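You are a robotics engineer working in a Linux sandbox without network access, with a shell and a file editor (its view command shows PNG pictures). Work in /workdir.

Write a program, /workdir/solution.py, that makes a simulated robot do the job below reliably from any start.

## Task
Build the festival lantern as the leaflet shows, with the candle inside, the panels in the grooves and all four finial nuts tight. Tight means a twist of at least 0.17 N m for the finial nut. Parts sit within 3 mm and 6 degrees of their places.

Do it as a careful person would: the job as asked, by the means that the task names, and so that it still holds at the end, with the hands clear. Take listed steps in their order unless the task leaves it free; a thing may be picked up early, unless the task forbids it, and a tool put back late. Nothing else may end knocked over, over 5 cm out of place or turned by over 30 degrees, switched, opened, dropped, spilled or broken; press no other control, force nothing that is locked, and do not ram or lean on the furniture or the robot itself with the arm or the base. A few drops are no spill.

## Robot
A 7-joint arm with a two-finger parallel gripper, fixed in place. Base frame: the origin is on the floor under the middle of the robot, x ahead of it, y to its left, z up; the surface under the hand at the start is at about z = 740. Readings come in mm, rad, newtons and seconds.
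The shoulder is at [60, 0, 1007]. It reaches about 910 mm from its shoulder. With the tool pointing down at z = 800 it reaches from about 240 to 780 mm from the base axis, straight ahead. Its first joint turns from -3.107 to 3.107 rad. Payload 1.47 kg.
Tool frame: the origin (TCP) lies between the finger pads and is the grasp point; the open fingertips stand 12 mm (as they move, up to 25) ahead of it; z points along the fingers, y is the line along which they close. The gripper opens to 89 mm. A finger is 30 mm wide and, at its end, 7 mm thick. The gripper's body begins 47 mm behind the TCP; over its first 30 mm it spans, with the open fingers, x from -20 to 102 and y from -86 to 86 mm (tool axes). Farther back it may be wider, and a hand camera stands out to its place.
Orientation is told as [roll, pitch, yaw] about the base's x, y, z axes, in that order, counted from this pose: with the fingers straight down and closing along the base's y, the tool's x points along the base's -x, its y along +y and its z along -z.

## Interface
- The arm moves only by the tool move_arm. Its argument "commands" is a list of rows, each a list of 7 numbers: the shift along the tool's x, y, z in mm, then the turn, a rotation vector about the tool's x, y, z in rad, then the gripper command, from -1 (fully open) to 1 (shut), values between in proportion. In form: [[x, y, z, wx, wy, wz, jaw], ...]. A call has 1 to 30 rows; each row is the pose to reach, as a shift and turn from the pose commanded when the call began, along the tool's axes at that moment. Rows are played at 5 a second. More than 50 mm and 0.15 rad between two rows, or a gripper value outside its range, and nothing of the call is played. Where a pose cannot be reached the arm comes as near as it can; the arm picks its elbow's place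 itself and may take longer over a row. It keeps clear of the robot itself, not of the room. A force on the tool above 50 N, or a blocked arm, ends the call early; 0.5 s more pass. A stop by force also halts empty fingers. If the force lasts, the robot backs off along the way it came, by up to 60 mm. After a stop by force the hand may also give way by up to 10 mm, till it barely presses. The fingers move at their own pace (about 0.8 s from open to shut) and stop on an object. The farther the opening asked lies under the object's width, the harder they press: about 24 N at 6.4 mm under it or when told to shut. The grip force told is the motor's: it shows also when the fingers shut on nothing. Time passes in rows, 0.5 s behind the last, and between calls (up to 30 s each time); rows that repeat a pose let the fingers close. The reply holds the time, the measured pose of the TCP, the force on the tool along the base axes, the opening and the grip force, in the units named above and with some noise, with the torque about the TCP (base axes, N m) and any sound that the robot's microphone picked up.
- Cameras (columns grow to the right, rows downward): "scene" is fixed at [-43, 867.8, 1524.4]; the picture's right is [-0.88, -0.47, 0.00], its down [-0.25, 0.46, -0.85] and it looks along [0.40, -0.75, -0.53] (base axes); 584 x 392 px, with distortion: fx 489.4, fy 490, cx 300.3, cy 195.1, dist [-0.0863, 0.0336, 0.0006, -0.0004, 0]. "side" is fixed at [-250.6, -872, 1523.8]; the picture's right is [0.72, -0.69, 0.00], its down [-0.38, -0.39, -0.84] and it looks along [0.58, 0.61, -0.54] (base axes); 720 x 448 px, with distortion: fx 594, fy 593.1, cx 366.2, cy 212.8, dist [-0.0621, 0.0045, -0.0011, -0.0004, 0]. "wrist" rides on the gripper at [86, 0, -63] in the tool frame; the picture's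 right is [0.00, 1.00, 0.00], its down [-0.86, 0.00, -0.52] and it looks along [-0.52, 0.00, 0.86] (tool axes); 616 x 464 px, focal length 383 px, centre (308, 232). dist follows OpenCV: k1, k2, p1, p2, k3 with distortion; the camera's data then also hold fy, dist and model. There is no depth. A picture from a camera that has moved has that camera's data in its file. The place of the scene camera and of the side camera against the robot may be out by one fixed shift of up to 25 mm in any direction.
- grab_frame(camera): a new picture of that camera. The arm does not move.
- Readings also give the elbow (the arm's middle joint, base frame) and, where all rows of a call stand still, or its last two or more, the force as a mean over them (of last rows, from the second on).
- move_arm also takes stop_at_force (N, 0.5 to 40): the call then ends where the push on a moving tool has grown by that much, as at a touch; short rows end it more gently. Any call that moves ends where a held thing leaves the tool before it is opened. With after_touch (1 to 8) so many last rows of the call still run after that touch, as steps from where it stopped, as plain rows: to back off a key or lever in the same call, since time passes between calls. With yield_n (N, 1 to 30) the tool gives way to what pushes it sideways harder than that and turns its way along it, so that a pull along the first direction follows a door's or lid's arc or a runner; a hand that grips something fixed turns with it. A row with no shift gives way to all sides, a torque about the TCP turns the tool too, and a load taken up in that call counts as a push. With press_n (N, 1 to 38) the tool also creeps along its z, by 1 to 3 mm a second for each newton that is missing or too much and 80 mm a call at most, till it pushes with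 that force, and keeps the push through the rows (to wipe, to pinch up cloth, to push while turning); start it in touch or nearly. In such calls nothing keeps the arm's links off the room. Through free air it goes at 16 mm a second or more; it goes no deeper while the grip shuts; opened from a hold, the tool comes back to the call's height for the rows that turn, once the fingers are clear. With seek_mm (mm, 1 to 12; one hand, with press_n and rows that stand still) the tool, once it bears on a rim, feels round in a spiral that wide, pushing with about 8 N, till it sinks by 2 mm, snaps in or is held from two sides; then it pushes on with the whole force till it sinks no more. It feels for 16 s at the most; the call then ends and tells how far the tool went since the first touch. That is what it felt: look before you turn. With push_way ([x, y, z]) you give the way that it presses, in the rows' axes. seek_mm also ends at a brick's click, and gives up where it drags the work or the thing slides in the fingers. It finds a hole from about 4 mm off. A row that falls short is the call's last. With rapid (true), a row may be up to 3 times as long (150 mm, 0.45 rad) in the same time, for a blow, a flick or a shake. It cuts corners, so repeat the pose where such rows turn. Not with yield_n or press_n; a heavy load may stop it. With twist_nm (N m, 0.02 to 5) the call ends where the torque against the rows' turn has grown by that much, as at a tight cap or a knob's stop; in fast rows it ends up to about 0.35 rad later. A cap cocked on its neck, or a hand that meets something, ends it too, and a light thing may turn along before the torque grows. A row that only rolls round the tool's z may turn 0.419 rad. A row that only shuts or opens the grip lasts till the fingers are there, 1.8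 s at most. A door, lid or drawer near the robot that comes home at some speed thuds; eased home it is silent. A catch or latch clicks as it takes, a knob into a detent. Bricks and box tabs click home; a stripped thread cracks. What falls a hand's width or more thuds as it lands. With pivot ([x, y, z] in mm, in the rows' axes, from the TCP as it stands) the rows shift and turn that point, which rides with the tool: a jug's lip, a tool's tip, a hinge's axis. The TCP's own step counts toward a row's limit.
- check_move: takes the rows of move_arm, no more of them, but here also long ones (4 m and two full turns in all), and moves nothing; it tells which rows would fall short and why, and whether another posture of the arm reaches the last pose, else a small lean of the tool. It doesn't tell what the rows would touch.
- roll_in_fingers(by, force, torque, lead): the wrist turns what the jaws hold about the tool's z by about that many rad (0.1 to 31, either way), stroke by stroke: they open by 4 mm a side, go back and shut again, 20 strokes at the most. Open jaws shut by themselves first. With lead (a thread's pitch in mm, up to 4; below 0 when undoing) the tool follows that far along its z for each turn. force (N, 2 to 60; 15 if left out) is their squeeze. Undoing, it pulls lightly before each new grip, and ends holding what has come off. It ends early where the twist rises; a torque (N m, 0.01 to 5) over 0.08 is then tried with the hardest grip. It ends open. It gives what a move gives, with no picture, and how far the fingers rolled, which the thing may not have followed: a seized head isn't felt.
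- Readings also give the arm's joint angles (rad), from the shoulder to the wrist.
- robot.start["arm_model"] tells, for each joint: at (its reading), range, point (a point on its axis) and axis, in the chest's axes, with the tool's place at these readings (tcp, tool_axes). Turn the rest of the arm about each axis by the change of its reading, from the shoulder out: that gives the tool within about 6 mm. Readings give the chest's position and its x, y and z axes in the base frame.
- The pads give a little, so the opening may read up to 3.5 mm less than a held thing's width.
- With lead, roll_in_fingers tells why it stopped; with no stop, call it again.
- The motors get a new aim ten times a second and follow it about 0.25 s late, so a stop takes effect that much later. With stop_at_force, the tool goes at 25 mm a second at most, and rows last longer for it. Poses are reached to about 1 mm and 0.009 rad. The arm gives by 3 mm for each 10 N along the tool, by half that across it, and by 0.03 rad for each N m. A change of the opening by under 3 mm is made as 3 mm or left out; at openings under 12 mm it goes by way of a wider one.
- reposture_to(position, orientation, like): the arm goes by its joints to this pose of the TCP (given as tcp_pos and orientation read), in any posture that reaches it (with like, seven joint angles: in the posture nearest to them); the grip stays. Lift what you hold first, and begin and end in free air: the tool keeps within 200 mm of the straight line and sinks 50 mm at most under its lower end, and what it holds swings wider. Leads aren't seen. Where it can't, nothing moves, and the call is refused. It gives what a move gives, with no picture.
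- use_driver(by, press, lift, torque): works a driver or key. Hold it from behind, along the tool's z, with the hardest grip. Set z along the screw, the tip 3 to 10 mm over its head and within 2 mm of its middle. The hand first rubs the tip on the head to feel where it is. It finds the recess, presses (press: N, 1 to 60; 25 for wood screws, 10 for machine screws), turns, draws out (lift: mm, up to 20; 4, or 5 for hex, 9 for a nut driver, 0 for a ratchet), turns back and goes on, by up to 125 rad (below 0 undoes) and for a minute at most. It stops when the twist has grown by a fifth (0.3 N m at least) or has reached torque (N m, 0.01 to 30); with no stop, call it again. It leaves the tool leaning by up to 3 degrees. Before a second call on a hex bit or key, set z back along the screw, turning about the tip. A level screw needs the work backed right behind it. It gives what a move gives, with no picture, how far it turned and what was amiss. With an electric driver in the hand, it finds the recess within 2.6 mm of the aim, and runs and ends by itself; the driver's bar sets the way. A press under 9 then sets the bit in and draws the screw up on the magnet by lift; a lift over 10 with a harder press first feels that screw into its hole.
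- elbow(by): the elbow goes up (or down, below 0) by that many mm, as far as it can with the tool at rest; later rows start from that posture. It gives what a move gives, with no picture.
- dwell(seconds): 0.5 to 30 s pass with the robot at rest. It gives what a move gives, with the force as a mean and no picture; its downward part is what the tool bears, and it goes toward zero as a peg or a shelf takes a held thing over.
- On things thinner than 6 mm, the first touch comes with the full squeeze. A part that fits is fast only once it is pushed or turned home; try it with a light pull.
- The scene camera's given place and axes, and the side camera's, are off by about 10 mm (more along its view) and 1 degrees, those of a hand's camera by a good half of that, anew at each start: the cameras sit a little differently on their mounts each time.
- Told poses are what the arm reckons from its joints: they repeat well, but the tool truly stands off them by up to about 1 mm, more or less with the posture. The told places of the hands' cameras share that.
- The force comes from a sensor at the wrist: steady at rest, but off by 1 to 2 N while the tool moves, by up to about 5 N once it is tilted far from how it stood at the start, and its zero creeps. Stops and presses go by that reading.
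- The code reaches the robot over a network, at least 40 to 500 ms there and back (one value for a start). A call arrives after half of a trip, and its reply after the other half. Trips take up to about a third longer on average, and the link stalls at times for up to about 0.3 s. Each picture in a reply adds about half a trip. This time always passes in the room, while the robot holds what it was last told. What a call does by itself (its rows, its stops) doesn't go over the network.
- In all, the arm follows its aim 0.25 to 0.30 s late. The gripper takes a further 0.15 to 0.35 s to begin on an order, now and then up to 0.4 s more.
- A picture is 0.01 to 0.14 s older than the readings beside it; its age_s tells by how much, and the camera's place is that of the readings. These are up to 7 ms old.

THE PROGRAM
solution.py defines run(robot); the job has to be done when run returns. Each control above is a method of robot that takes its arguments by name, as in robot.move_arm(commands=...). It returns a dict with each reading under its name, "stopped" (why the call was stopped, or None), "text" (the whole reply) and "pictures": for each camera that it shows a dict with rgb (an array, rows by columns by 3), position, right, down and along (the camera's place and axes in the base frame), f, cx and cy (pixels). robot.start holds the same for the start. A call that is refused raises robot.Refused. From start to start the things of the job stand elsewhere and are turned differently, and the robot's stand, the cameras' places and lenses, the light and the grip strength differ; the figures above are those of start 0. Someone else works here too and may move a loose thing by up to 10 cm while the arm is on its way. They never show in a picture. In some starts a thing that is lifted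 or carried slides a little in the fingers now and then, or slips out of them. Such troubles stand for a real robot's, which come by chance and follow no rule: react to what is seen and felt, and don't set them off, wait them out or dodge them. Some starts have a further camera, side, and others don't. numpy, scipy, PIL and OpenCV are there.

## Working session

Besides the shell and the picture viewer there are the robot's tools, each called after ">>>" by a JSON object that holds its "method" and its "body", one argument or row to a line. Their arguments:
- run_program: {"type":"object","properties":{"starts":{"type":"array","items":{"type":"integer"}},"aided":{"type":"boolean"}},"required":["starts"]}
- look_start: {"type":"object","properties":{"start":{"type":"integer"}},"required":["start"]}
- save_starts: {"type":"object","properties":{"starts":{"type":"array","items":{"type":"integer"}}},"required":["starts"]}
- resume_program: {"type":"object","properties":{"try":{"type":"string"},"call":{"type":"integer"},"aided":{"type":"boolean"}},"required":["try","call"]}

Start 0 reads:
time_s: 0.0
tcp_pos: [416.7, -201.3, 1012.6]
orientation: [0.0, 0.0, 0.0]
wrist_force: [0.0, 0.0, 0.0]
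wrist_torque: [0.0, 0.0, 0.0]
finger_gap: 88.8
finger_force: 0.0
joint angles: [-0.674, -0.229, 0.145, 2.147, 0.035, 1.222, 2.597]
elbow: [52.0, 15.9, 1304.0]
chest position: [0.2, -0.1, 1007.0]
chest axes: [[1.0, 0.0, 0.0], [0.0, 1.0, 0.0], [0.0, 0.0, 1.0]]
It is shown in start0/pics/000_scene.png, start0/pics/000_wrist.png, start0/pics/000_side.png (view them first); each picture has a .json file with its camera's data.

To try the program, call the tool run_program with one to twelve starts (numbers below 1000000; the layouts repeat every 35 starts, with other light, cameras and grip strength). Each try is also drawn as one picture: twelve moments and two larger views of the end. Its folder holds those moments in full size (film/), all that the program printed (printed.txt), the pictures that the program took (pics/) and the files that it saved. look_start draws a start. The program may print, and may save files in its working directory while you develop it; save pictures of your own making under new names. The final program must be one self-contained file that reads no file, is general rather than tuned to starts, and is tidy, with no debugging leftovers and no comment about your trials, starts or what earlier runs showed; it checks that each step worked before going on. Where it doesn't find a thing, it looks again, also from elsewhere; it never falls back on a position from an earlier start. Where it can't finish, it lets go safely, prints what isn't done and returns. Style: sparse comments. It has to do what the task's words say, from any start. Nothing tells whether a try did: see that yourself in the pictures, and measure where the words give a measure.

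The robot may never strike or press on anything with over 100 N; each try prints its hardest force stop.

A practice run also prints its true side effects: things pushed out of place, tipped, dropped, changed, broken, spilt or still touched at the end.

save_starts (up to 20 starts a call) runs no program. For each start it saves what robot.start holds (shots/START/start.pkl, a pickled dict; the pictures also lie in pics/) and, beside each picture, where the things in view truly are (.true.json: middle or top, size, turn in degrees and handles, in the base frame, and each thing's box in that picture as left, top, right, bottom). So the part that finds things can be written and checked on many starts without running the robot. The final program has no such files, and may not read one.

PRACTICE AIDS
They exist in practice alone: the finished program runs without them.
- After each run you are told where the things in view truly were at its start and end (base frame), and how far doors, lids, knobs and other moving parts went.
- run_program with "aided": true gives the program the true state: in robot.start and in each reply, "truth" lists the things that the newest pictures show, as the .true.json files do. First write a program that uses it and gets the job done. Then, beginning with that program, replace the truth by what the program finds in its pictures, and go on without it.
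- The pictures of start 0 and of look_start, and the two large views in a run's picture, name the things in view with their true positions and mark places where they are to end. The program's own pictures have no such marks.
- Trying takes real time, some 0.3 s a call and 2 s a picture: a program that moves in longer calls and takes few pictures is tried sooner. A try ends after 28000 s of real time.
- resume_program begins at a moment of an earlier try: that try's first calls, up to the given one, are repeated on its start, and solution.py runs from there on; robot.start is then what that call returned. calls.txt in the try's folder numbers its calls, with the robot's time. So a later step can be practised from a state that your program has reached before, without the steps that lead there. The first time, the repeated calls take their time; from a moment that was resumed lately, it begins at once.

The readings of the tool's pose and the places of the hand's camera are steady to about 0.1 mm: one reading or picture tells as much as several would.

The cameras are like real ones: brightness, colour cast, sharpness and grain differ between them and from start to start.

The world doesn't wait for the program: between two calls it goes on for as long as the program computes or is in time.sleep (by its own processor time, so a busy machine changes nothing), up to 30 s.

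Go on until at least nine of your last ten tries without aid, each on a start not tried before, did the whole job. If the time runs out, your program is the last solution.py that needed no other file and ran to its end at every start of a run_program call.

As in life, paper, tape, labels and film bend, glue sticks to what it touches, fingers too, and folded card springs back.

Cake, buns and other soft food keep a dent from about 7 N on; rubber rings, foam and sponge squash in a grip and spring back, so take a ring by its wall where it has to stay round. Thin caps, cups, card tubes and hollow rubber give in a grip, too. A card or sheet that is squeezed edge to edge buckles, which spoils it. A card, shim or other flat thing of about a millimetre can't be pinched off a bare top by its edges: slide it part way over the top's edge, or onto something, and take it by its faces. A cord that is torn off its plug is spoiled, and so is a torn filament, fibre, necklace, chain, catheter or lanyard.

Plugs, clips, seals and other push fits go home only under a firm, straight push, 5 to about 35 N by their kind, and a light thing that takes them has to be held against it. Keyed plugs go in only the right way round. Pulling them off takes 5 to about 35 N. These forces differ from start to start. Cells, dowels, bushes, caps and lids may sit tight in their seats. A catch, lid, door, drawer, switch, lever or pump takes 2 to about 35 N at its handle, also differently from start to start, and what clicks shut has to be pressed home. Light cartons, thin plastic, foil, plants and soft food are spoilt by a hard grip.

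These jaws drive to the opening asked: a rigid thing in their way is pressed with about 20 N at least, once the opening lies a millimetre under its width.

```bash
cd /workdir; ls -laR . | head -50; cat start0/pics/*.json; nproc; free -g; python3 -c "import cv2, scipy, numpy; print(cv2.__version__, scipy.__version__, numpy.__version__)"
```

```text
.:
total 16
drwxr-xr-x  4 agent agent 4096 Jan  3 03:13 .
drwxr-xr-x 22 root  root  4096 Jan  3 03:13 ..
drwxr-xr-x  2 agent agent 4096 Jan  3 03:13 pics
drwxr-xr-x  3 agent agent 4096 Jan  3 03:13 start0

./pics:
total 8
drwxr-xr-x 2 agent agent 4096 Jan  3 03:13 .
drwxr-xr-x 4 agent agent 4096 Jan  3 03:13 ..

./start0:
total 12
drwxr-xr-x 3 agent agent 4096 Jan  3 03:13 .
drwxr-xr-x 4 agent agent 4096 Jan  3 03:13 ..
drwxr-xr-x 2 agent agent 4096 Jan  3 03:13 pics

./start0/pics:
total 1276
drwxr-xr-x 2 agent agent   4096 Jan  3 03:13 .
drwxr-xr-x 3 agent agent   4096 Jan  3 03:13 ..
-rw-r--r-- 1 agent agent    276 Jan  1  1970 000_scene.json
-rw-r--r-- 1 agent agent 352259 Jan  1  1970 000_scene.png
-rw-r--r-- 1 agent agent    276 Jan  1  1970 000_side.json
-rw-r--r-- 1 agent agent 517143 Jan  1  1970 000_side.png
-rw-r--r-- 1 agent agent    196 Jan  1  1970 000_wrist.json
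-rw-r--r-- 1 agent agent 407696 Jan  1  1970 000_wrist.png
{"position": [-43.0, 867.8, 1524.4], "right": [-0.8815, -0.4721, 0.0], "down": [-0.2489, 0.4647, -0.8498], "along": [0.4012, -0.7491, -0.5272], "f": 489.4, "cx": 300.3, "cy": 195.1, "fy": 490.0, "dist": [-0.0863, 0.0336, 0.0006, -0.0004, 0], "model": "radial", "age_s": 0.054}{"position": [-250.6, -872.0, 1523.8], "right": [0.7204, -0.6935, 0.0], "down": [-0.3754, -0.39, -0.8408], "along": [0.5831, 0.6058, -0.5413], "f": 594.0, "cx": 366.2, "cy": 212.8, "fy": 593.1, "dist": [-0.0621, 0.0045, -0.0011, -0.0004, 0], "model": "radial", "age_s": 0.082}{"position": [329.7, -202.2, 1076.2], "right": [0.0009, 1.0, -0.0001], "down": [0.8558, -0.0007, 0.5174], "along": [0.5174, -0.0006, -0.8558], "f": 383.4, "cx": 308.0, "cy": 232.0, "age_s": 0.045}2
               total        used        free      shared  buff/cache   available
Mem:               3           0           3           0           0           3
Swap:              0           0           0
4.12.0 1.16.1 2.3.5
```

View /workdir/start0/pics/000_scene.png

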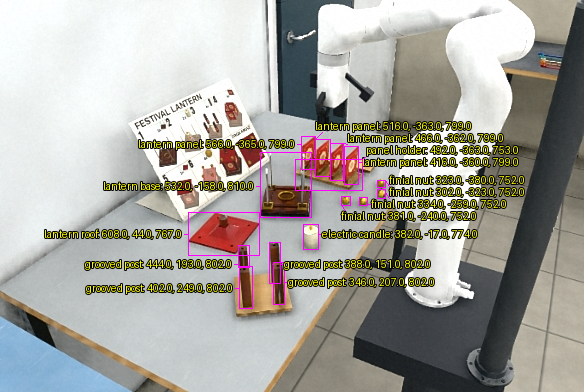

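View /workdir/start0/pics/000_wrist.png

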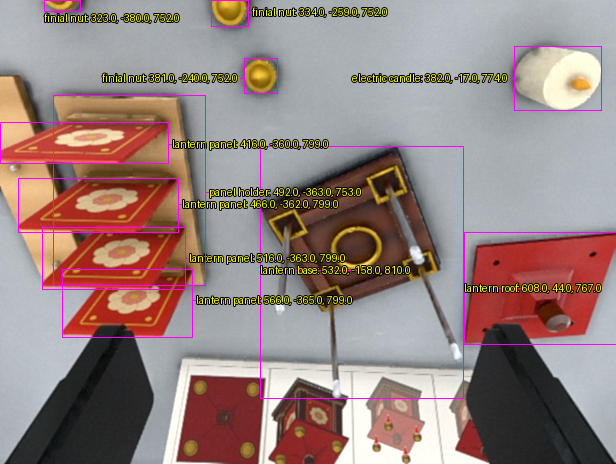

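View /workdir/start0/pics/000_side.png

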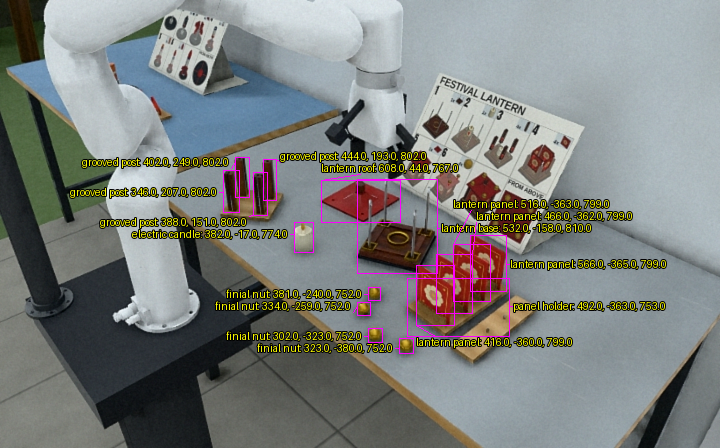

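>>> {"method": "save_starts", "body": {
  "starts": [0,1,2,3,4,5,6,7,8,9,10,11,12,13,14,15,16,17,18,19]
}}

```text
shots/0: start.pkl, pics/000_scene.true.json, pics/000_wrist.true.json, pics/000_side.true.json
shots/1: start.pkl, pics/000_scene.true.json, pics/000_wrist.true.json, pics/000_side.true.json
shots/2: start.pkl, pics/000_scene.true.json, pics/000_wrist.true.json, pics/000_side.true.json
shots/3: start.pkl, pics/000_scene.true.json, pics/000_wrist.true.json, pics/000_side.true.json
shots/4: start.pkl, pics/000_scene.true.json, pics/000_wrist.true.json, pics/000_side.true.json
shots/5: start.pkl, pics/000_scene.true.json, pics/000_wrist.true.json, pics/000_side.true.json
shots/6: start.pkl, pics/000_scene.true.json, pics/000_wrist.true.json, pics/000_side.true.json
shots/7: start.pkl, pics/000_scene.true.json, pics/000_wrist.true.json, pics/000_side.true.json
shots/8: start.pkl, pics/000_scene.true.json, pics/000_wrist.true.json, pics/000_side.true.json
shots/9: start.pkl, pics/000_scene.true.json, pics/000_wrist.true.json, pics/000_side.true.json
shots/10: start.pkl, pics/000_scene.true.json, pics/000_wrist.true.json, pics/000_side.true.json
shots/11: start.pkl, pics/000_scene.true.json, pics/000_wrist.true.json, pics/000_side.true.json
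shots/12: start.pkl, pics/000_scene.true.json, pics/000_wrist.true.json, pics/000_side.true.json
shots/13: start.pkl, pics/000_scene.true.json, pics/000_wrist.true.json, pics/000_side.true.json
shots/14: start.pkl, pics/000_scene.true.json, pics/000_wrist.true.json, pics/000_side.true.json
shots/15: start.pkl, pics/000_scene.true.json, pics/000_wrist.true.json, pics/000_side.true.json
shots/16: start.pkl, pics/000_scene.true.json, pics/000_wrist.true.json, pics/000_side.true.json
shots/17: start.pkl, pics/000_scene.true.json, pics/000_wrist.true.json, pics/000_side.true.json
shots/18: start.pkl, pics/000_scene.true.json, pics/000_wrist.true.json, pics/000_side.true.json
shots/19: start.pkl, pics/000_scene.true.json, pics/000_wrist.true.json, pics/000_side.true.json
```

```bash
cd /workdir; ls -R shots | head -40; cat shots/0/pics/*wrist*.true.json
```

```text
shots:
0
1
10
11
12
13
14
15
16
17
18
19
2
3
4
5
6
7
8
9

shots/0:
pics
start.pkl

shots/0/pics:
000_scene.json
000_scene.png
000_scene.true.json
000_side.json
000_side.png
000_side.true.json
000_wrist.json
000_wrist.png
000_wrist.true.json

shots/1:
pics
start.pkl
{"time_s": 0.0, "things": [{"name": "lantern base", "centre": [532.0, -158.0, 810.0], "size": [138.0, 138.0, 141.0], "yaw": -65.0, "tilt": 0, "foot_top_z": [740.0, 881.0], "box": [260, 146, 463, 398]}, {"name": "electric candle", "centre": [382.0, -17.0, 774.0], "size": [38.0, 38.0, 68.0], "yaw": -77.0, "tilt": 0, "foot_top_z": [740.0, 808.0], "box": [514, 46, 601, 110]}, {"name": "lantern roof", "centre": [608.0, 44.0, 767.0], "size": [138.0, 138.0, 55.0], "yaw": 6.0, "tilt": 0, "foot_top_z": [740.0, 795.0], "box": [464, 232, 616, 344]}, {"name": "grooved post", "centre": [402.0, 249.0, 802.0], "size": [20.0, 20.0, 100.0], "yaw": -53.0, "tilt": 0, "foot_top_z":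 [752.0, 852.0]}, {"name": "grooved post", "centre": [444.0, 193.0, 802.0], "size": [20.0, 20.0, 100.0], "yaw": 37.0, "tilt": 0, "foot_top_z": [752.0, 852.0]}, {"name": "grooved post", "centre": [346.0, 207.0, 802.0], "size": [20.0, 20.0, 100.0], "yaw": 127.0, "tilt": 0, "foot_top_z": [752.0, 852.0]}, {"name": "grooved post", "centre": [388.0, 151.0, 802.0], "size": [20.0, 20.0, 100.0], "yaw": -143.0, "tilt": 0, "foot_top_z": [752.0, 852.0]}, {"name": "lantern panel", "centre": [416.0, -360.0, 799.0], "size": [83.0, 3.0, 94.0], "yaw": -92.0, "tilt": 1, "foot_top_z": [752.0, 846.0], "box": [0, 122, 168, 163]}, {"name": "lantern panel", "centre": [466.0, -362.0, 799.0], "size": [83.0, 3.0, 94.0], "yaw": -92.0, "tilt": 1, "foot_top_z": [752.0, 846.0], "box": [18, 178, 178, 232]}, {"name": "lantern panel", "centre": [516.0, -363.0, 799.0], "size": [83.0, 3.0, 94.0], "yaw": -92.0, "tilt": 1, "foot_top_z": [752.0, 846.0], "box": [42, 227, 185, 289]}, {"name": "lantern panel", "centre": [566.0, -365.0, 799.0], "size": [83.0, 3.0, 94.0], "yaw": -92.0, "tilt": 1, "foot_top_z": [752.0, 846.0], "box": [62, 269, 192, 337]}, {"name": "finial nut", "centre": [381.0, -240.0, 752.0], "size": [24.0, 24.0, 24.0], "yaw": -67.0, "tilt": 0, "foot_top_z": [740.0, 764.0], "box": [244, 58, 277, 93]}, {"name": "finial nut", "centre": [302.0, -323.0, 752.0], "size": [24.0, 24.0, 24.0], "yaw": 16.0, "tilt": 0, "foot_top_z": [740.0, 764.0]}, {"name": "finial nut", "centre": [323.0, -380.0, 752.0], "size": [24.0, 24.0, 24.0], "yaw": 130.0, "tilt": 0, "foot_top_z": [740.0, 764.0], "box": [44, 0, 80, 11]}, {"name": "finial nut", "centre": [334.0, -259.0, 752.0], "size": [24.0, 24.0, 24.0], "yaw": 106.0, "tilt": 0, "foot_top_z": [740.0, 764.0], "box": [211, 0, 248, 26]}, {"name": "panel holder", "centre":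 [492.0, -363.0, 753.0], "size": [100.0, 190.0, 26.0], "yaw": -92.0, "tilt": 0, "foot_top_z": [740.0, 766.0], "box": [53, 95, 205, 285]}]}
```

>>> {"method": "save_starts", "body": {
  "starts": [20,21,22,23,24,25,26,27,28,29,30,31,32,33,34,35,36,37,38,39]
}}

```text
shots/20: start.pkl, pics/000_scene.true.json, pics/000_wrist.true.json, pics/000_side.true.json
shots/21: start.pkl, pics/000_scene.true.json, pics/000_wrist.true.json, pics/000_side.true.json
shots/22: start.pkl, pics/000_scene.true.json, pics/000_wrist.true.json, pics/000_side.true.json
shots/23: start.pkl, pics/000_scene.true.json, pics/000_wrist.true.json, pics/000_side.true.json
shots/24: start.pkl, pics/000_scene.true.json, pics/000_wrist.true.json, pics/000_side.true.json
shots/25: start.pkl, pics/000_scene.true.json, pics/000_wrist.true.json, pics/000_side.true.json
shots/26: start.pkl, pics/000_scene.true.json, pics/000_wrist.true.json, pics/000_side.true.json
shots/27: start.pkl, pics/000_scene.true.json, pics/000_wrist.true.json, pics/000_side.true.json
shots/28: start.pkl, pics/000_scene.true.json, pics/000_wrist.true.json, pics/000_side.true.json
shots/29: start.pkl, pics/000_scene.true.json, pics/000_wrist.true.json, pics/000_side.true.json
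shots/30: start.pkl, pics/000_scene.true.json, pics/000_wrist.true.json, pics/000_side.true.json
shots/31: start.pkl, pics/000_scene.true.json, pics/000_wrist.true.json, pics/000_side.true.json
shots/32: start.pkl, pics/000_scene.true.json, pics/000_wrist.true.json, pics/000_side.true.json
shots/33: start.pkl, pics/000_scene.true.json, pics/000_wrist.true.json, pics/000_side.true.json
shots/34: start.pkl, pics/000_scene.true.json, pics/000_wrist.true.json, pics/000_side.true.json
shots/35: start.pkl, pics/000_scene.true.json, pics/000_wrist.true.json, pics/000_side.true.json
shots/36: start.pkl, pics/000_scene.true.json, pics/000_wrist.true.json, pics/000_side.true.json
shots/37: start.pkl, pics/000_scene.true.json, pics/000_wrist.true.json, pics/000_side.true.json
shots/38: start.pkl, pics/000_scene.true.json, pics/000_wrist.true.json, pics/000_side.true.json
shots/39: start.pkl, pics/000_scene.true.json, pics/000_wrist.true.json, pics/000_side.true.json
```

```bash
cd /workdir; cat > t_info.py <<'E'
import pickle, json, glob, numpy as np
s=pickle.load(open('shots/0/start.pkl','rb'))
for k,v in s.items():
    if k=='pictures':
        for c,p in v.items(): print(c,{a:(b.shape if hasattr(b,'shape') else b) for a,b in p.items()})
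    else: print(k,':',v)
for i in range(40):
    try: s=pickle.load(open(f'shots/{i}/start.pkl','rb'))
    except Exception: continue
    t=json.load(open(f'shots/{i}/pics/000_scene.true.json'))['things']
    print(i,s['tcp_pos'],s['orientation'],[(c,p['rgb'].shape[:2],round(p['f'])) for c,p in s['pictures'].items()], s.get('chest_position'))
    print('    ',[(x['name'].split()[-1],[int(a) for a in x['centre']],int(x['yaw'])) for x in t if x['name'].split()[-1] in('base','roof','candle','holder')])
E
python3 t_info.py
```

```text
stopped : None
text : time_s: 0.0
tcp_pos: [416.7, -201.3, 1012.6]
orientation: [0.0, 0.0, 0.0]
wrist_force: [0.0, 0.0, 0.0]
wrist_torque: [0.0, 0.0, 0.0]
finger_gap: 88.8
finger_force: 0.0
joint angles: [-0.674, -0.229, 0.145, 2.147, 0.035, 1.222, 2.597]
elbow: [52.0, 15.9, 1304.0]
chest position: [0.2, -0.1, 1007.0]
chest axes: [[1.0, 0.0, 0.0], [0.0, 1.0, 0.0], [0.0, 0.0, 1.0]]
time_s : 0.0
tcp_pos : [416.7, -201.3, 1012.6]
orientation : [0.0, 0.0, 0.0]
wrist_force : [0.0, 0.0, 0.0]
wrist_torque : [0.0, 0.0, 0.0]
finger_gap : 88.8
finger_force : 0.0
joint angles : [-0.674, -0.229, 0.145, 2.147, 0.035, 1.222, 2.597]
elbow : [52.0, 15.9, 1304.0]
chest position : [0.2, -0.1, 1007.0]
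chest axes : [[1.0, 0.0, 0.0], [0.0, 1.0, 0.0], [0.0, 0.0, 1.0]]
scene {'position': (3,), 'right': (3,), 'down': (3,), 'along': (3,), 'f': 489.4, 'cx': 300.3, 'cy': 195.1, 'fy': 490.0, 'dist': (5,), 'model': 'radial', 'age_s': 0.054, 'rgb': (392, 584, 3)}
wrist {'position': (3,), 'right': (3,), 'down': (3,), 'along': (3,), 'f': 383.4, 'cx': 308.0, 'cy': 232.0, 'age_s': 0.045, 'rgb': (464, 616, 3)}
side {'position': (3,), 'right': (3,), 'down': (3,), 'along': (3,), 'f': 594.0, 'cx': 366.2, 'cy': 212.8, 'fy': 593.1, 'dist': (5,), 'model': 'radial', 'age_s': 0.082, 'rgb': (448, 720, 3)}
arm_model : {'at': [-0.6737, -0.22881, 0.14556, 2.14763, 0.03526, 1.22138, 2.59757], 'range': [[-3.05433, 3.05433], [-2.02458, 2.05949], [-3.05433, 3.05433], [-0.05236, 3.15905], [-3.05433, 3.05433], [-1.65806, 3.10669], [-3.05433, 3.05433]], 'point': [[60.0, 0.0, 0.0], [60.0, 0.0, 0.0], [8.1, 41.5, 285.4], [52.3, 15.9, 297.1], [351.8, -162.1, 252.4], [351.8, -162.1, 252.4], [416.8, -201.4, 155.4]], 'axis': [[0.0, 0.0, 1.0], [0.6239, 0.7815, 0.0], [-0.1773, 0.1415, 0.9739], [0.5069, 0.8614, -0.0329], [0.8038, -0.4861, -0.343], [0.5176, 0.8556, 0.0002], [-0.0004, 0.0005, -1.0]], 'slides': [False, False, False, False, False, False, False], 'tcp': [416.7, -201.3, 5.6], 'tool_axes': [[-1.0, 0.0001, 0.0004], [0.0001, 1.0, 0.0005], [-0.0004, 0.0005, -1.0]]}
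0 [416.7, -201.3, 1012.6] [0.0, 0.0, 0.0] [('scene', (392, 584), 489), ('wrist', (464, 616), 383), ('side', (448, 720), 594)] None
     [('base', [532, -158, 810], -65), ('candle', [382, -17, 774], -77), ('roof', [608, 44, 767], 6), ('holder', [492, -363, 753], -92)]
1 [147.4, 480.2, 1076.0] [0.0, 0.0, 0.0] [('scene', (392, 584), 365), ('wrist', (464, 616), 383), ('side', (448, 720), 594)] None
     [('base', [611, 446, 810], -116), ('candle', [509, 282, 774], 59), ('roof', [462, 635, 767], -32), ('holder', [286, 520, 755], -39)]
2 [403.4, 239.0, 1064.5] [0.0, 0.0, 0.0] [('scene', (392, 584), 393), ('wrist', (464, 616), 383), ('side', (448, 720), 594)] None
     [('base', [438, 445, 810], -80), ('candle', [208, 477, 774], -89), ('roof', [452, 748, 767], 167), ('holder', [564, 308, 753], -58)]
3 [391.6, -8.6, 1088.5] [0.0, 0.0, 0.0] [('scene', (392, 584), 446), ('wrist', (464, 616), 383), ('side', (448, 720), 549)] None
     [('base', [419, -97, 810], -10), ('candle', [387, 305, 774], -108), ('roof', [546, 196, 767], 35), ('holder', [341, 106, 755], -93)]
4 [445.0, 295.5, 1041.2] [0.0, 0.0, 0.0] [('scene', (392, 584), 489), ('wrist', (464, 616), 383), ('side', (448, 720), 549)] None
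     [('base', [404, 454, 810], -63), ('candle', [314, 255, 774], -164), ('roof', [353, 684, 767], 151), ('holder', [522, 274, 753], -31)]
5 [247.2, 442.7, 1081.1] [0.0, 0.0, 0.002] [('scene', (392, 584), 489), ('wrist', (464, 616), 383), ('side', (448, 720), 533)] None
     [('base', [454, 382, 810], -61), ('candle', [290, 236, 774], 152), ('roof', [331, 527, 767], -136), ('holder', [168, 471, 755], -52)]
6 [38.4, 378.9, 1073.1] [0.002, 0.002, -0.002] [('scene', (392, 584), 489), ('wrist', (464, 616), 383), ('side', (448, 720), 485)] None
     [('base', [381, 290, 810], 59), ('candle', [299, 378, 774], -40), ('roof', [334, 569, 767], -113), ('holder', [117, 524, 755], -59)]
7 [212.1, 463.3, 1038.9] [-0.002, 0.0, -0.002] [('scene', (392, 584), 470), ('wrist', (464, 616), 383), ('side', (448, 720), 594)] None
     [('base', [448, 401, 810], 56), ('candle', [255, 368, 774], 68), ('roof', [311, 574, 767], 39), ('holder', [137, 489, 755], -65)]
8 [511.9, -20.6, 1049.6] [-0.002, 0.0, -0.002] [('scene', (392, 584), 422), ('wrist', (464, 616), 383), ('side', (448, 720), 508)] None
     [('base', [375, -34, 810], -126), ('candle', [375, -250, 774], 47), ('roof', [588, -56, 767], 145), ('holder', [523, -248, 753], -99)]
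9 [369.3, 258.1, 1087.7] [0.0, -0.002, 0.0] [('scene', (392, 584), 429), ('wrist', (464, 616), 383), ('side', (448, 720), 542)] None
     [('base', [550, 464, 810], -72), ('candle', [357, 364, 774], 21), ('roof', [402, 643, 767], -172), ('holder', [235, 517, 755], -70)]
10 [454.4, 87.9, 1085.4] [0.003, 0.0, 0.0] [('scene', (392, 584), 380), ('wrist', (464, 616), 383), ('side', (448, 720), 496)] None
     [('base', [445, 329, 810], 131), ('candle', [228, 625, 774], 131), ('roof', [350, 503, 767], -56), ('holder', [565, 195, 753], -29)]
11 [397.0, 167.8, 1054.4] [0.0, -0.002, 0.0] [('scene', (392, 584), 470), ('wrist', (464, 616), 383), ('side', (448, 720), 543)] None
     [('base', [514, 444, 810], 12), ('candle', [372, 353, 774], -35), ('roof', [383, 661, 767], -127), ('holder', [665, 146, 750], -50)]
12 [380.5, 92.9, 1078.5] [0.0, 0.002, 0.003] [('scene', (392, 584), 449), ('wrist', (464, 616), 383), ('side', (448, 720), 594)] None
     [('base', [358, 347, 810], 26), ('candle', [69, 619, 774], -142), ('roof', [248, 646, 767], 162), ('holder', [579, 217, 753], -39)]
13 [460.5, -48.5, 1016.8] [0.0, 0.0, 0.002] [('scene', (392, 584), 459), ('wrist', (464, 616), 383), ('side', (448, 720), 475)] None
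     [('base', [437, 280, 810], 93), ('candle', [606, 379, 774], -100), ('roof', [505, 629, 767], 37), ('holder', [771, 50, 750], -45)]
14 [228.7, 397.2, 1015.7] [0.0, 0.0, 0.0] [('scene', (392, 584), 353), ('wrist', (464, 616), 383), ('side', (448, 720), 594)] None
     [('base', [484, 375, 810], -121), ('candle', [534, 228, 774], -143), ('roof', [434, 717, 767], -145), ('holder', [230, 578, 755], -27)]
15 [387.6, 110.2, 1050.0] [0.0, 0.0, 0.001] [('scene', (392, 584), 360), ('wrist', (464, 616), 383), ('side', (448, 720), 485)] None
     [('base', [467, 316, 810], -94), ('candle', [555, 488, 774], -155), ('roof', [431, 649, 767], -43), ('holder', [656, 225, 753], -43)]
16 [118.6, 363.3, 1082.9] [0.0, 0.0, 0.0] [('scene', (392, 584), 456), ('wrist', (464, 616), 383), ('side', (448, 720), 594)] None
     [('base', [272, 389, 810], 61), ('candle', [335, 234, 774], 12), ('roof', [210, 641, 767], -68), ('holder', [94, 501, 755], -51)]
17 [418.5, 331.5, 1035.9] [0.0, 0.0, 0.0] [('scene', (392, 584), 471), ('wrist', (464, 616), 383), ('side', (448, 720), 586)] None
     [('base', [561, 18, 810], 157), ('candle', [417, 103, 774], 165), ('roof', [615, 298, 767], -86), ('holder', [391, 301, 755], -61)]
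18 [217.3, 407.1, 1047.9] [0.0, 0.0, 0.0] [('scene', (392, 584), 478), ('wrist', (464, 616), 383), ('side', (448, 720), 588)] None
     [('base', [390, 427, 810], 141), ('candle', [308, 213, 774], -118), ('roof', [198, 661, 767], -160), ('holder', [109, 469, 755], -32)]
19 [394.0, 308.0, 1054.2] [0.0, -0.002, -0.002] [('scene', (392, 584), 344), ('wrist', (464, 616), 383), ('side', (448, 720), 556)] None
     [('base', [439, 392, 810], -133), ('candle', [344, 509, 774], 31), ('roof', [490, 570, 767], -47), ('holder', [579, 329, 753], -47)]
20 [414.6, 336.3, 1047.4] [0.0, 0.0, 0.0] [('scene', (392, 584), 489), ('wrist', (464, 616), 383), ('side', (448, 720), 594)] None
     [('base', [465, 428, 810], 141), ('candle', [-38, 572, 774], -43), ('roof', [307, 571, 767], -141), ('holder', [509, 264, 753], -42)]
21 [401.1, 43.2, 1078.2] [0.002, 0.0, -0.002] [('scene', (392, 584), 450), ('wrist', (464, 616), 383), ('side', (448, 720), 594)] None
     [('base', [400, 372, 810], -172), ('candle', [244, 297, 774], 90), ('roof', [269, 601, 767], -125), ('holder', [519, 237, 753], -56)]
22 [389.9, -36.8, 1084.1] [0.0, 0.0, 0.0] [('scene', (392, 584), 404), ('wrist', (464, 616), 383), ('side', (448, 720), 557)] None
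     [('base', [454, 345, 810], -9), ('candle', [622, 252, 774], 26), ('roof', [416, 700, 767], 118)]
23 [417.3, 199.2, 1046.2] [0.0, 0.0, 0.0] [('scene', (392, 584), 489), ('wrist', (464, 616), 383), ('side', (448, 720), 594)] None
     [('base', [501, 443, 810], 157), ('candle', [467, 298, 774], -139), ('roof', [365, 670, 767], -128), ('holder', [653, 267, 753], -45)]
24 [371.5, -345.5, 1066.1] [0.0, 0.0, 0.002] [('scene', (392, 584), 448), ('wrist', (464, 616), 383), ('side', (448, 720), 534)] None
     [('base', [592, -172, 810], -177), ('candle', [351, -277, 774], 31), ('roof', [592, 39, 767], -14), ('holder', [521, -409, 753], -92)]
25 [423.5, 58.0, 1026.1] [-0.002, 0.0, 0.0] [('scene', (392, 584), 346), ('wrist', (464, 616), 383), ('side', (448, 720), 498)] None
     [('base', [380, 433, 810], 43), ('candle', [284, 649, 774], 141), ('roof', [328, 781, 767], 131), ('holder', [665, 226, 750], -45)]
26 [404.7, 224.5, 1058.7] [0.0, 0.0, -0.002] [('scene', (392, 584), 489), ('wrist', (464, 616), 383), ('side', (448, 720), 594)] None
     [('base', [482, -88, 810], 63), ('candle', [380, 322, 774], 47), ('roof', [627, 163, 767], 7), ('holder', [360, 111, 755], -93)]
27 [417.3, 199.8, 1049.4] [0.0, 0.002, 0.0] [('scene', (392, 584), 408), ('wrist', (464, 616), 383), ('side', (448, 720), 594)] None
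     [('base', [356, 377, 810], -140), ('candle', [257, 745, 774], 40), ('roof', [445, 638, 767], -131), ('holder', [612, 263, 753], -44)]
28 [415.1, 204.0, 1059.7] [0.0, 0.0, 0.0] [('scene', (392, 584), 407), ('wrist', (464, 616), 383), ('side', (448, 720), 444)] None
     [('base', [418, 416, 810], 120), ('candle', [179, 672, 774], -14), ('roof', [403, 724, 767], -133), ('holder', [605, 199, 753], -46)]
29 [273.1, 388.6, 1002.9] [0.0, 0.0, 0.001] [('scene', (392, 584), 489), ('wrist', (464, 616), 383), ('side', (448, 720), 594)] None
     [('base', [325, 330, 810], 60), ('candle', [413, 542, 774], 7), ('roof', [309, 669, 767], 96), ('holder', [132, 478, 755], -59)]
30 [258.9, 344.5, 1038.0] [0.0, 0.0, 0.0] [('scene', (392, 584), 458), ('wrist', (464, 616), 383), ('side', (448, 720), 442)] None
     [('base', [386, 309, 810], -60), ('candle', [532, 381, 774], -38), ('roof', [310, 650, 767], 25), ('holder', [228, 461, 755], -58)]
31 [377.0, 105.5, 1077.5] [-0.001, 0.002, 0.0] [('scene', (392, 584), 374), ('wrist', (464, 616), 383), ('side', (448, 720), 594)] None
     [('base', [627, 421, 810], 42), ('candle', [250, 404, 774], 34), ('roof', [488, 589, 767], -28), ('holder', [641, 166, 753], -25)]
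32 [405.2, 223.5, 1034.4] [0.0, 0.0, 0.0] [('scene', (392, 584), 489), ('wrist', (464, 616), 383), ('side', (448, 720), 506)] None
     [('base', [487, 320, 810], 86), ('candle', [327, 362, 774], 179), ('roof', [377, 598, 767], -147), ('holder', [611, 203, 753], -46)]
33 [422.6, 326.1, 1032.3] [0.0, 0.0, 0.0] [('scene', (392, 584), 420), ('wrist', (464, 616), 383), ('side', (448, 720), 594)] None
     [('base', [404, 315, 810], 161), ('candle', [692, 385, 774], -99), ('roof', [410, 649, 767], -23), ('holder', [605, 268, 753], -36)]
34 [263.9, 394.7, 1080.5] [0.0, 0.002, 0.0] [('scene', (392, 584), 392), ('wrist', (464, 616), 383), ('side', (448, 720), 560)] None
     [('base', [504, 457, 810], -153), ('candle', [460, 311, 774], -112), ('roof', [339, 601, 767], 147), ('holder', [187, 483, 755], -32)]
35 [460.7, 45.2, 994.1] [0.0, 0.0, -0.002] [('scene', (392, 584), 368), ('wrist', (464, 616), 383), ('side', (448, 720), 514)] None
     [('base', [532, -158, 810], -65), ('candle', [382, -18, 774], -77), ('roof', [608, 43, 767], 6), ('holder', [395, 200, 755], -53)]
36 [340.7, 304.5, 996.1] [0.0, -0.002, 0.0] [('scene', (392, 584), 350), ('wrist', (464, 616), 383), ('side', (448, 720), 594)] None
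     [('base', [611, 446, 810], -116), ('candle', [509, 282, 774], 59), ('roof', [462, 635, 767], -32), ('holder', [286, 520, 755], -39)]
37 [400.8, 95.0, 1056.4] [0.0, 0.0, 0.0] [('scene', (392, 584), 386), ('wrist', (464, 616), 383), ('side', (448, 720), 594)] None
     [('base', [438, 445, 810], -80), ('candle', [208, 477, 774], -89), ('roof', [452, 748, 767], 167), ('holder', [564, 308, 753], -58)]
38 [404.8, 97.2, 1046.3] [0.0, 0.0, -0.002] [('scene', (392, 584), 428), ('wrist', (464, 616), 383), ('side', (448, 720), 594)] None
     [('base', [419, -97, 810], -10), ('candle', [387, 305, 774], -108), ('roof', [546, 196, 767], 35), ('holder', [341, 106, 755], -93)]
39 [400.5, 353.2, 1062.9] [0.0, 0.0, 0.0] [('scene', (392, 584), 448), ('wrist', (464, 616), 383), ('side', (448, 720), 594)] None
     [('base', [404, 454, 810], -63), ('candle', [314, 255, 774], -164), ('roof', [353, 684, 767], 151), ('holder', [522, 274, 753], -31)]
```

```bash
cd /workdir; cat > t_mont.py <<'E'
import cv2, numpy as np, sys
def mont(files, cols, out, scale=1.0, labels=None):
    ims=[cv2.imread(f) for f in files]
    h=max(i.shape[0] for i in ims); w=max(i.shape[1] for i in ims)
    rows=(len(ims)+cols-1)//cols
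    M=np.zeros((rows*h,cols*w,3),np.uint8)
    for k,i in enumerate(ims):
        i=i.copy()
        if labels: cv2.putText(i,str(labels[k]),(5,25),cv2.FONT_HERSHEY_SIMPLEX,0.8,(0,255,0),2)
        M[k//cols*h:k//cols*h+i.shape[0],k%cols*w:k%cols*w+i.shape[1]]=i
    if scale!=1: M=cv2.resize(M,None,fx=scale,fy=scale,interpolation=cv2.INTER_AREA if scale<1 else cv2.INTER_CUBIC)
    cv2.imwrite(out,M)
if __name__=='__main__':
    mont([f'shots/{i}/pics/000_scene.png' for i in range(1,13)],3,'pics/m1.png',1,list(range(1,13)))
    mont([f'shots/{i}/pics/000_wrist.png' for i in range(1,13)],3,'pics/m2.png',1,list(range(1,13)))
E
python3 t_mont.py; cat shots/22/pics/000_scene.true.json;  cat shots/1/pics/000_scene.true.json; cat shots/11/pics/000_scene.true.json
```

```text
{"time_s": 0.0, "things": [{"name": "lantern base", "centre": [454.0, 345.0, 810.0], "size": [138.0, 138.0, 141.0], "yaw": -9.0, "tilt": 0, "foot_top_z": [740.0, 881.0], "box": [292, 133, 359, 215]}, {"name": "electric candle", "centre": [622.0, 252.0, 774.0], "size": [38.0, 38.0, 68.0], "yaw": 26.0, "tilt": 0, "foot_top_z": [740.0, 808.0], "box": [373, 212, 392, 236]}, {"name": "lantern roof", "centre": [416.0, 700.0, 767.0], "size": [138.0, 138.0, 55.0], "yaw": 118.0, "tilt": 0, "foot_top_z": [740.0, 795.0], "box": [319, 100, 370, 130]}, {"name": "grooved post", "centre": [233.0, 482.0, 802.0], "size": [20.0, 20.0, 100.0], "yaw": -44.0, "tilt": 0, "foot_top_z": [752.0, 852.0], "box": [261, 111, 273, 144]}, {"name": "grooved post", "centre": [283.0, 433.0, 802.0], "size": [20.0, 20.0, 100.0], "yaw": 46.0, "tilt": 0, "foot_top_z": [752.0, 852.0], "box": [272, 124, 282, 157]}, {"name": "grooved post", "centre": [184.0, 432.0, 802.0], "size": [20.0, 20.0, 100.0], "yaw": 136.0, "tilt": 0, "foot_top_z": [752.0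, 852.0], "box": [240, 118, 248, 127]}, {"name": "grooved post", "centre": [234.0, 383.0, 802.0], "size": [20.0, 20.0, 100.0], "yaw": -134.0, "tilt": 0, "foot_top_z": [752.0, 852.0], "box": [251, 131, 260, 165]}, {"name": "lantern panel", "centre": [630.0, 122.0, 799.0], "size": [83.0, 3.0, 94.0], "yaw": -43.0, "tilt": 1, "foot_top_z": [752.0, 846.0], "box": [363, 232, 393, 284]}, {"name": "lantern panel", "centre": [664.0, 159.0, 799.0], "size": [83.0, 3.0, 94.0], "yaw": -43.0, "tilt": 1, "foot_top_z": [752.0, 846.0], "box": [382, 224, 412, 275]}, {"name": "lantern panel", "centre": [698.0, 196.0, 799.0], "size": [83.0, 3.0, 94.0], "yaw": -43.0, "tilt": 1, "foot_top_z": [752.0, 846.0], "box": [399, 215, 430, 265]}, {"name": "lantern panel", "centre": [732.0, 232.0, 799.0], "size": [83.0, 3.0, 94.0], "yaw": -43.0, "tilt": 1, "foot_top_z": [752.0, 846.0], "box": [416, 206, 448, 256]}, {"name": "finial nut", "centre": [575.0, 63.0, 752.0], "size": [24.0, 24.0, 24.0], "yaw": -113.0, "tilt": 0, "foot_top_z": [740.0, 764.0], "box": [338, 281, 350, 293]}, {"name": "finial nut", "centre": [717.0, -1.0, 752.0], "size": [24.0, 24.0, 24.0], "yaw": 93.0, "tilt": 0, "foot_top_z": [740.0, 764.0], "box": [398, 326, 411, 339]}, {"name": "finial nut", "centre": [859.0, 171.0, 752.0], "size": [24.0, 24.0, 24.0], "yaw": 39.0, "tilt": 0, "foot_top_z": [740.0, 764.0], "box": [473, 274, 486, 286]}, {"name": "finial nut", "centre": [619.0, 10.0, 752.0], "size": [24.0, 24.0, 24.0], "yaw": 5.0, "tilt": 0, "foot_top_z": [740.0, 764.0], "box": [352, 307, 365, 320]}]}{"time_s": 0.0, "things": [{"name": "lantern base", "centre": [611.0, 446.0, 810.0], "size": [138.0, 138.0, 141.0], "yaw": -116.0, "tilt": 0, "foot_top_z": [740.0, 881.0], "box": [318, 132, 382, 208]}, {"name": "electric candle", "centre":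 [509.0, 282.0, 774.0], "size": [38.0, 38.0, 68.0], "yaw": 59.0, "tilt": 0, "foot_top_z": [740.0, 808.0], "box": [296, 202, 311, 224]}, {"name": "lantern roof", "centre": [462.0, 635.0, 767.0], "size": [138.0, 138.0, 55.0], "yaw": -32.0, "tilt": 0, "foot_top_z": [740.0, 795.0], "box": [287, 119, 344, 156]}, {"name": "grooved post", "centre": [280.0, 569.0, 802.0], "size": [20.0, 20.0, 100.0], "yaw": -39.0, "tilt": 0, "foot_top_z": [752.0, 852.0], "box": [252, 109, 263, 139]}, {"name": "grooved post", "centre": [335.0, 525.0, 802.0], "size": [20.0, 20.0, 100.0], "yaw": 51.0, "tilt": 0, "foot_top_z": [752.0, 852.0], "box": [263, 121, 274, 150]}, {"name": "grooved post", "centre": [236.0, 515.0, 802.0], "size": [20.0, 20.0, 100.0], "yaw": 141.0, "tilt": 0, "foot_top_z": [752.0, 852.0], "box": [232, 117, 244, 148]}, {"name": "grooved post", "centre": [291.0, 471.0, 802.0], "size": [20.0, 20.0, 100.0], "yaw": -129.0, "tilt": 0, "foot_top_z": [752.0, 852.0], "box": [243, 129, 256, 159]}, {"name": "lantern panel", "centre": [669.0, 172.0, 799.0], "size": [83.0, 3.0, 94.0], "yaw": -17.0, "tilt": 1, "foot_top_z": [752.0, 846.0], "box": [340, 234, 376, 270]}, {"name": "lantern panel", "centre": [684.0, 220.0, 799.0], "size": [83.0, 3.0, 94.0], "yaw": -17.0, "tilt": 1, "foot_top_z": [752.0, 846.0], "box": [349, 220, 385, 256]}, {"name": "lantern panel", "centre": [698.0, 268.0, 799.0], "size": [83.0, 3.0, 94.0], "yaw": -17.0, "tilt": 1, "foot_top_z": [752.0, 846.0], "box": [359, 206, 393, 242]}, {"name": "lantern panel", "centre": [712.0, 316.0, 799.0], "size": [83.0, 3.0, 94.0], "yaw": -17.0, "tilt": 1, "foot_top_z": [752.0, 846.0], "box": [367, 192, 401, 228]}, {"name": "finial nut", "centre": [783.0, 30.0, 750.0], "size": [24.0, 24.0, 24.0], "yaw": 114.0, "tilt": 138, "foot_top_z":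 [730.0, 770.0], "box": [390, 322, 402, 334]}, {"name": "finial nut", "centre": [515.0, 132.0, 752.0], "size": [24.0, 24.0, 24.0], "yaw": -101.0, "tilt": 0, "foot_top_z": [740.0, 764.0], "box": [285, 258, 295, 269]}, {"name": "finial nut", "centre": [755.0, 13.0, 752.0], "size": [24.0, 24.0, 24.0], "yaw": 3.0, "tilt": 0, "foot_top_z": [740.0, 764.0], "box": [375, 327, 388, 341]}, {"name": "finial nut", "centre": [611.0, 69.0, 752.0], "size": [24.0, 24.0, 24.0], "yaw": -72.0, "tilt": 0, "foot_top_z": [740.0, 764.0], "box": [317, 290, 328, 301]}, {"name": "post holder", "centre": [286.0, 520.0, 755.0], "size": [120.0, 120.0, 30.0], "yaw": -39.0, "tilt": 0, "foot_top_z": [740.0, 770.0], "box": [230, 132, 280, 166]}]}{"time_s": 0.0, "things": [{"name": "lantern base", "centre": [514.0, 444.0, 810.0], "size": [138.0, 138.0, 141.0], "yaw": 12.0, "tilt": 0, "foot_top_z": [740.0, 881.0], "box": [336, 143, 406, 230]}, {"name": "electric candle", "centre": [372.0, 353.0, 774.0], "size": [38.0, 38.0, 68.0], "yaw": -35.0, "tilt": 0, "foot_top_z": [740.0, 808.0], "box": [288, 202, 306, 233]}, {"name": "lantern roof", "centre": [383.0, 661.0, 767.0], "size": [138.0, 138.0, 55.0], "yaw": -127.0, "tilt": 0, "foot_top_z": [740.0, 795.0], "box": [290, 128, 364, 171]}, {"name": "grooved post", "centre": [172.0, 506.0, 802.0], "size": [20.0, 20.0, 100.0], "yaw": -34.0, "tilt": 0, "foot_top_z": [752.0, 852.0], "box": [220, 131, 235, 173]}, {"name": "grooved post", "centre": [231.0, 467.0, 802.0], "size": [20.0, 20.0, 100.0], "yaw": 56.0, "tilt": 0, "foot_top_z": [752.0, 852.0], "box": [238, 142, 254, 186]}, {"name": "grooved post", "centre": [134.0, 448.0, 802.0], "size": [20.0, 20.0, 100.0], "yaw": 146.0, "tilt": 0, "foot_top_z": [752.0, 852.0], "box": [194, 142, 211, 185]}, {"name": "grooved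 post", "centre": [192.0, 409.0, 802.0], "size": [20.0, 20.0, 100.0], "yaw": -124.0, "tilt": 0, "foot_top_z": [752.0, 852.0], "box": [213, 155, 230, 199]}, {"name": "lantern panel", "centre": [586.0, 238.0, 799.0], "size": [83.0, 3.0, 94.0], "yaw": -51.0, "tilt": 1, "foot_top_z": [752.0, 846.0], "box": [385, 229, 421, 296]}, {"name": "lantern panel", "centre": [624.0, 270.0, 799.0], "size": [83.0, 3.0, 94.0], "yaw": -51.0, "tilt": 1, "foot_top_z": [752.0, 846.0], "box": [408, 222, 445, 286]}, {"name": "lantern panel", "centre": [663.0, 302.0, 799.0], "size": [83.0, 3.0, 94.0], "yaw": -51.0, "tilt": 1, "foot_top_z": [752.0, 846.0], "box": [429, 213, 466, 276]}, {"name": "lantern panel", "centre": [702.0, 333.0, 799.0], "size": [83.0, 3.0, 94.0], "yaw": -51.0, "tilt": 1, "foot_top_z": [752.0, 846.0], "box": [449, 205, 487, 267]}, {"name": "finial nut", "centre": [424.0, 130.0, 752.0], "size": [24.0, 24.0, 24.0], "yaw": -179.0, "tilt": 0, "foot_top_z": [740.0, 764.0], "box": [293, 307, 307, 321]}, {"name": "finial nut", "centre": [474.0, 282.0, 752.0], "size": [24.0, 24.0, 24.0], "yaw": 67.0, "tilt": 0, "foot_top_z": [740.0, 764.0], "box": [334, 249, 348, 262]}, {"name": "finial nut", "centre": [709.0, 181.0, 764.0], "size": [24.0, 24.0, 24.0], "yaw": 131.0, "tilt": 0, "foot_top_z": [752.0, 776.0], "box": [461, 305, 478, 322]}, {"name": "finial nut", "centre": [751.0, 253.0, 752.0], "size": [24.0, 24.0, 24.0], "yaw": -35.0, "tilt": 0, "foot_top_z": [740.0, 764.0], "box": [481, 282, 496, 297]}, {"name": "finial holder", "centre": [665.0, 146.0, 750.0], "size": [50.0, 200.0, 20.0], "yaw": -50.0, "tilt": 0, "foot_top_z": [740.0, 760.0], "box": [385, 297, 496, 370]}]}
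```

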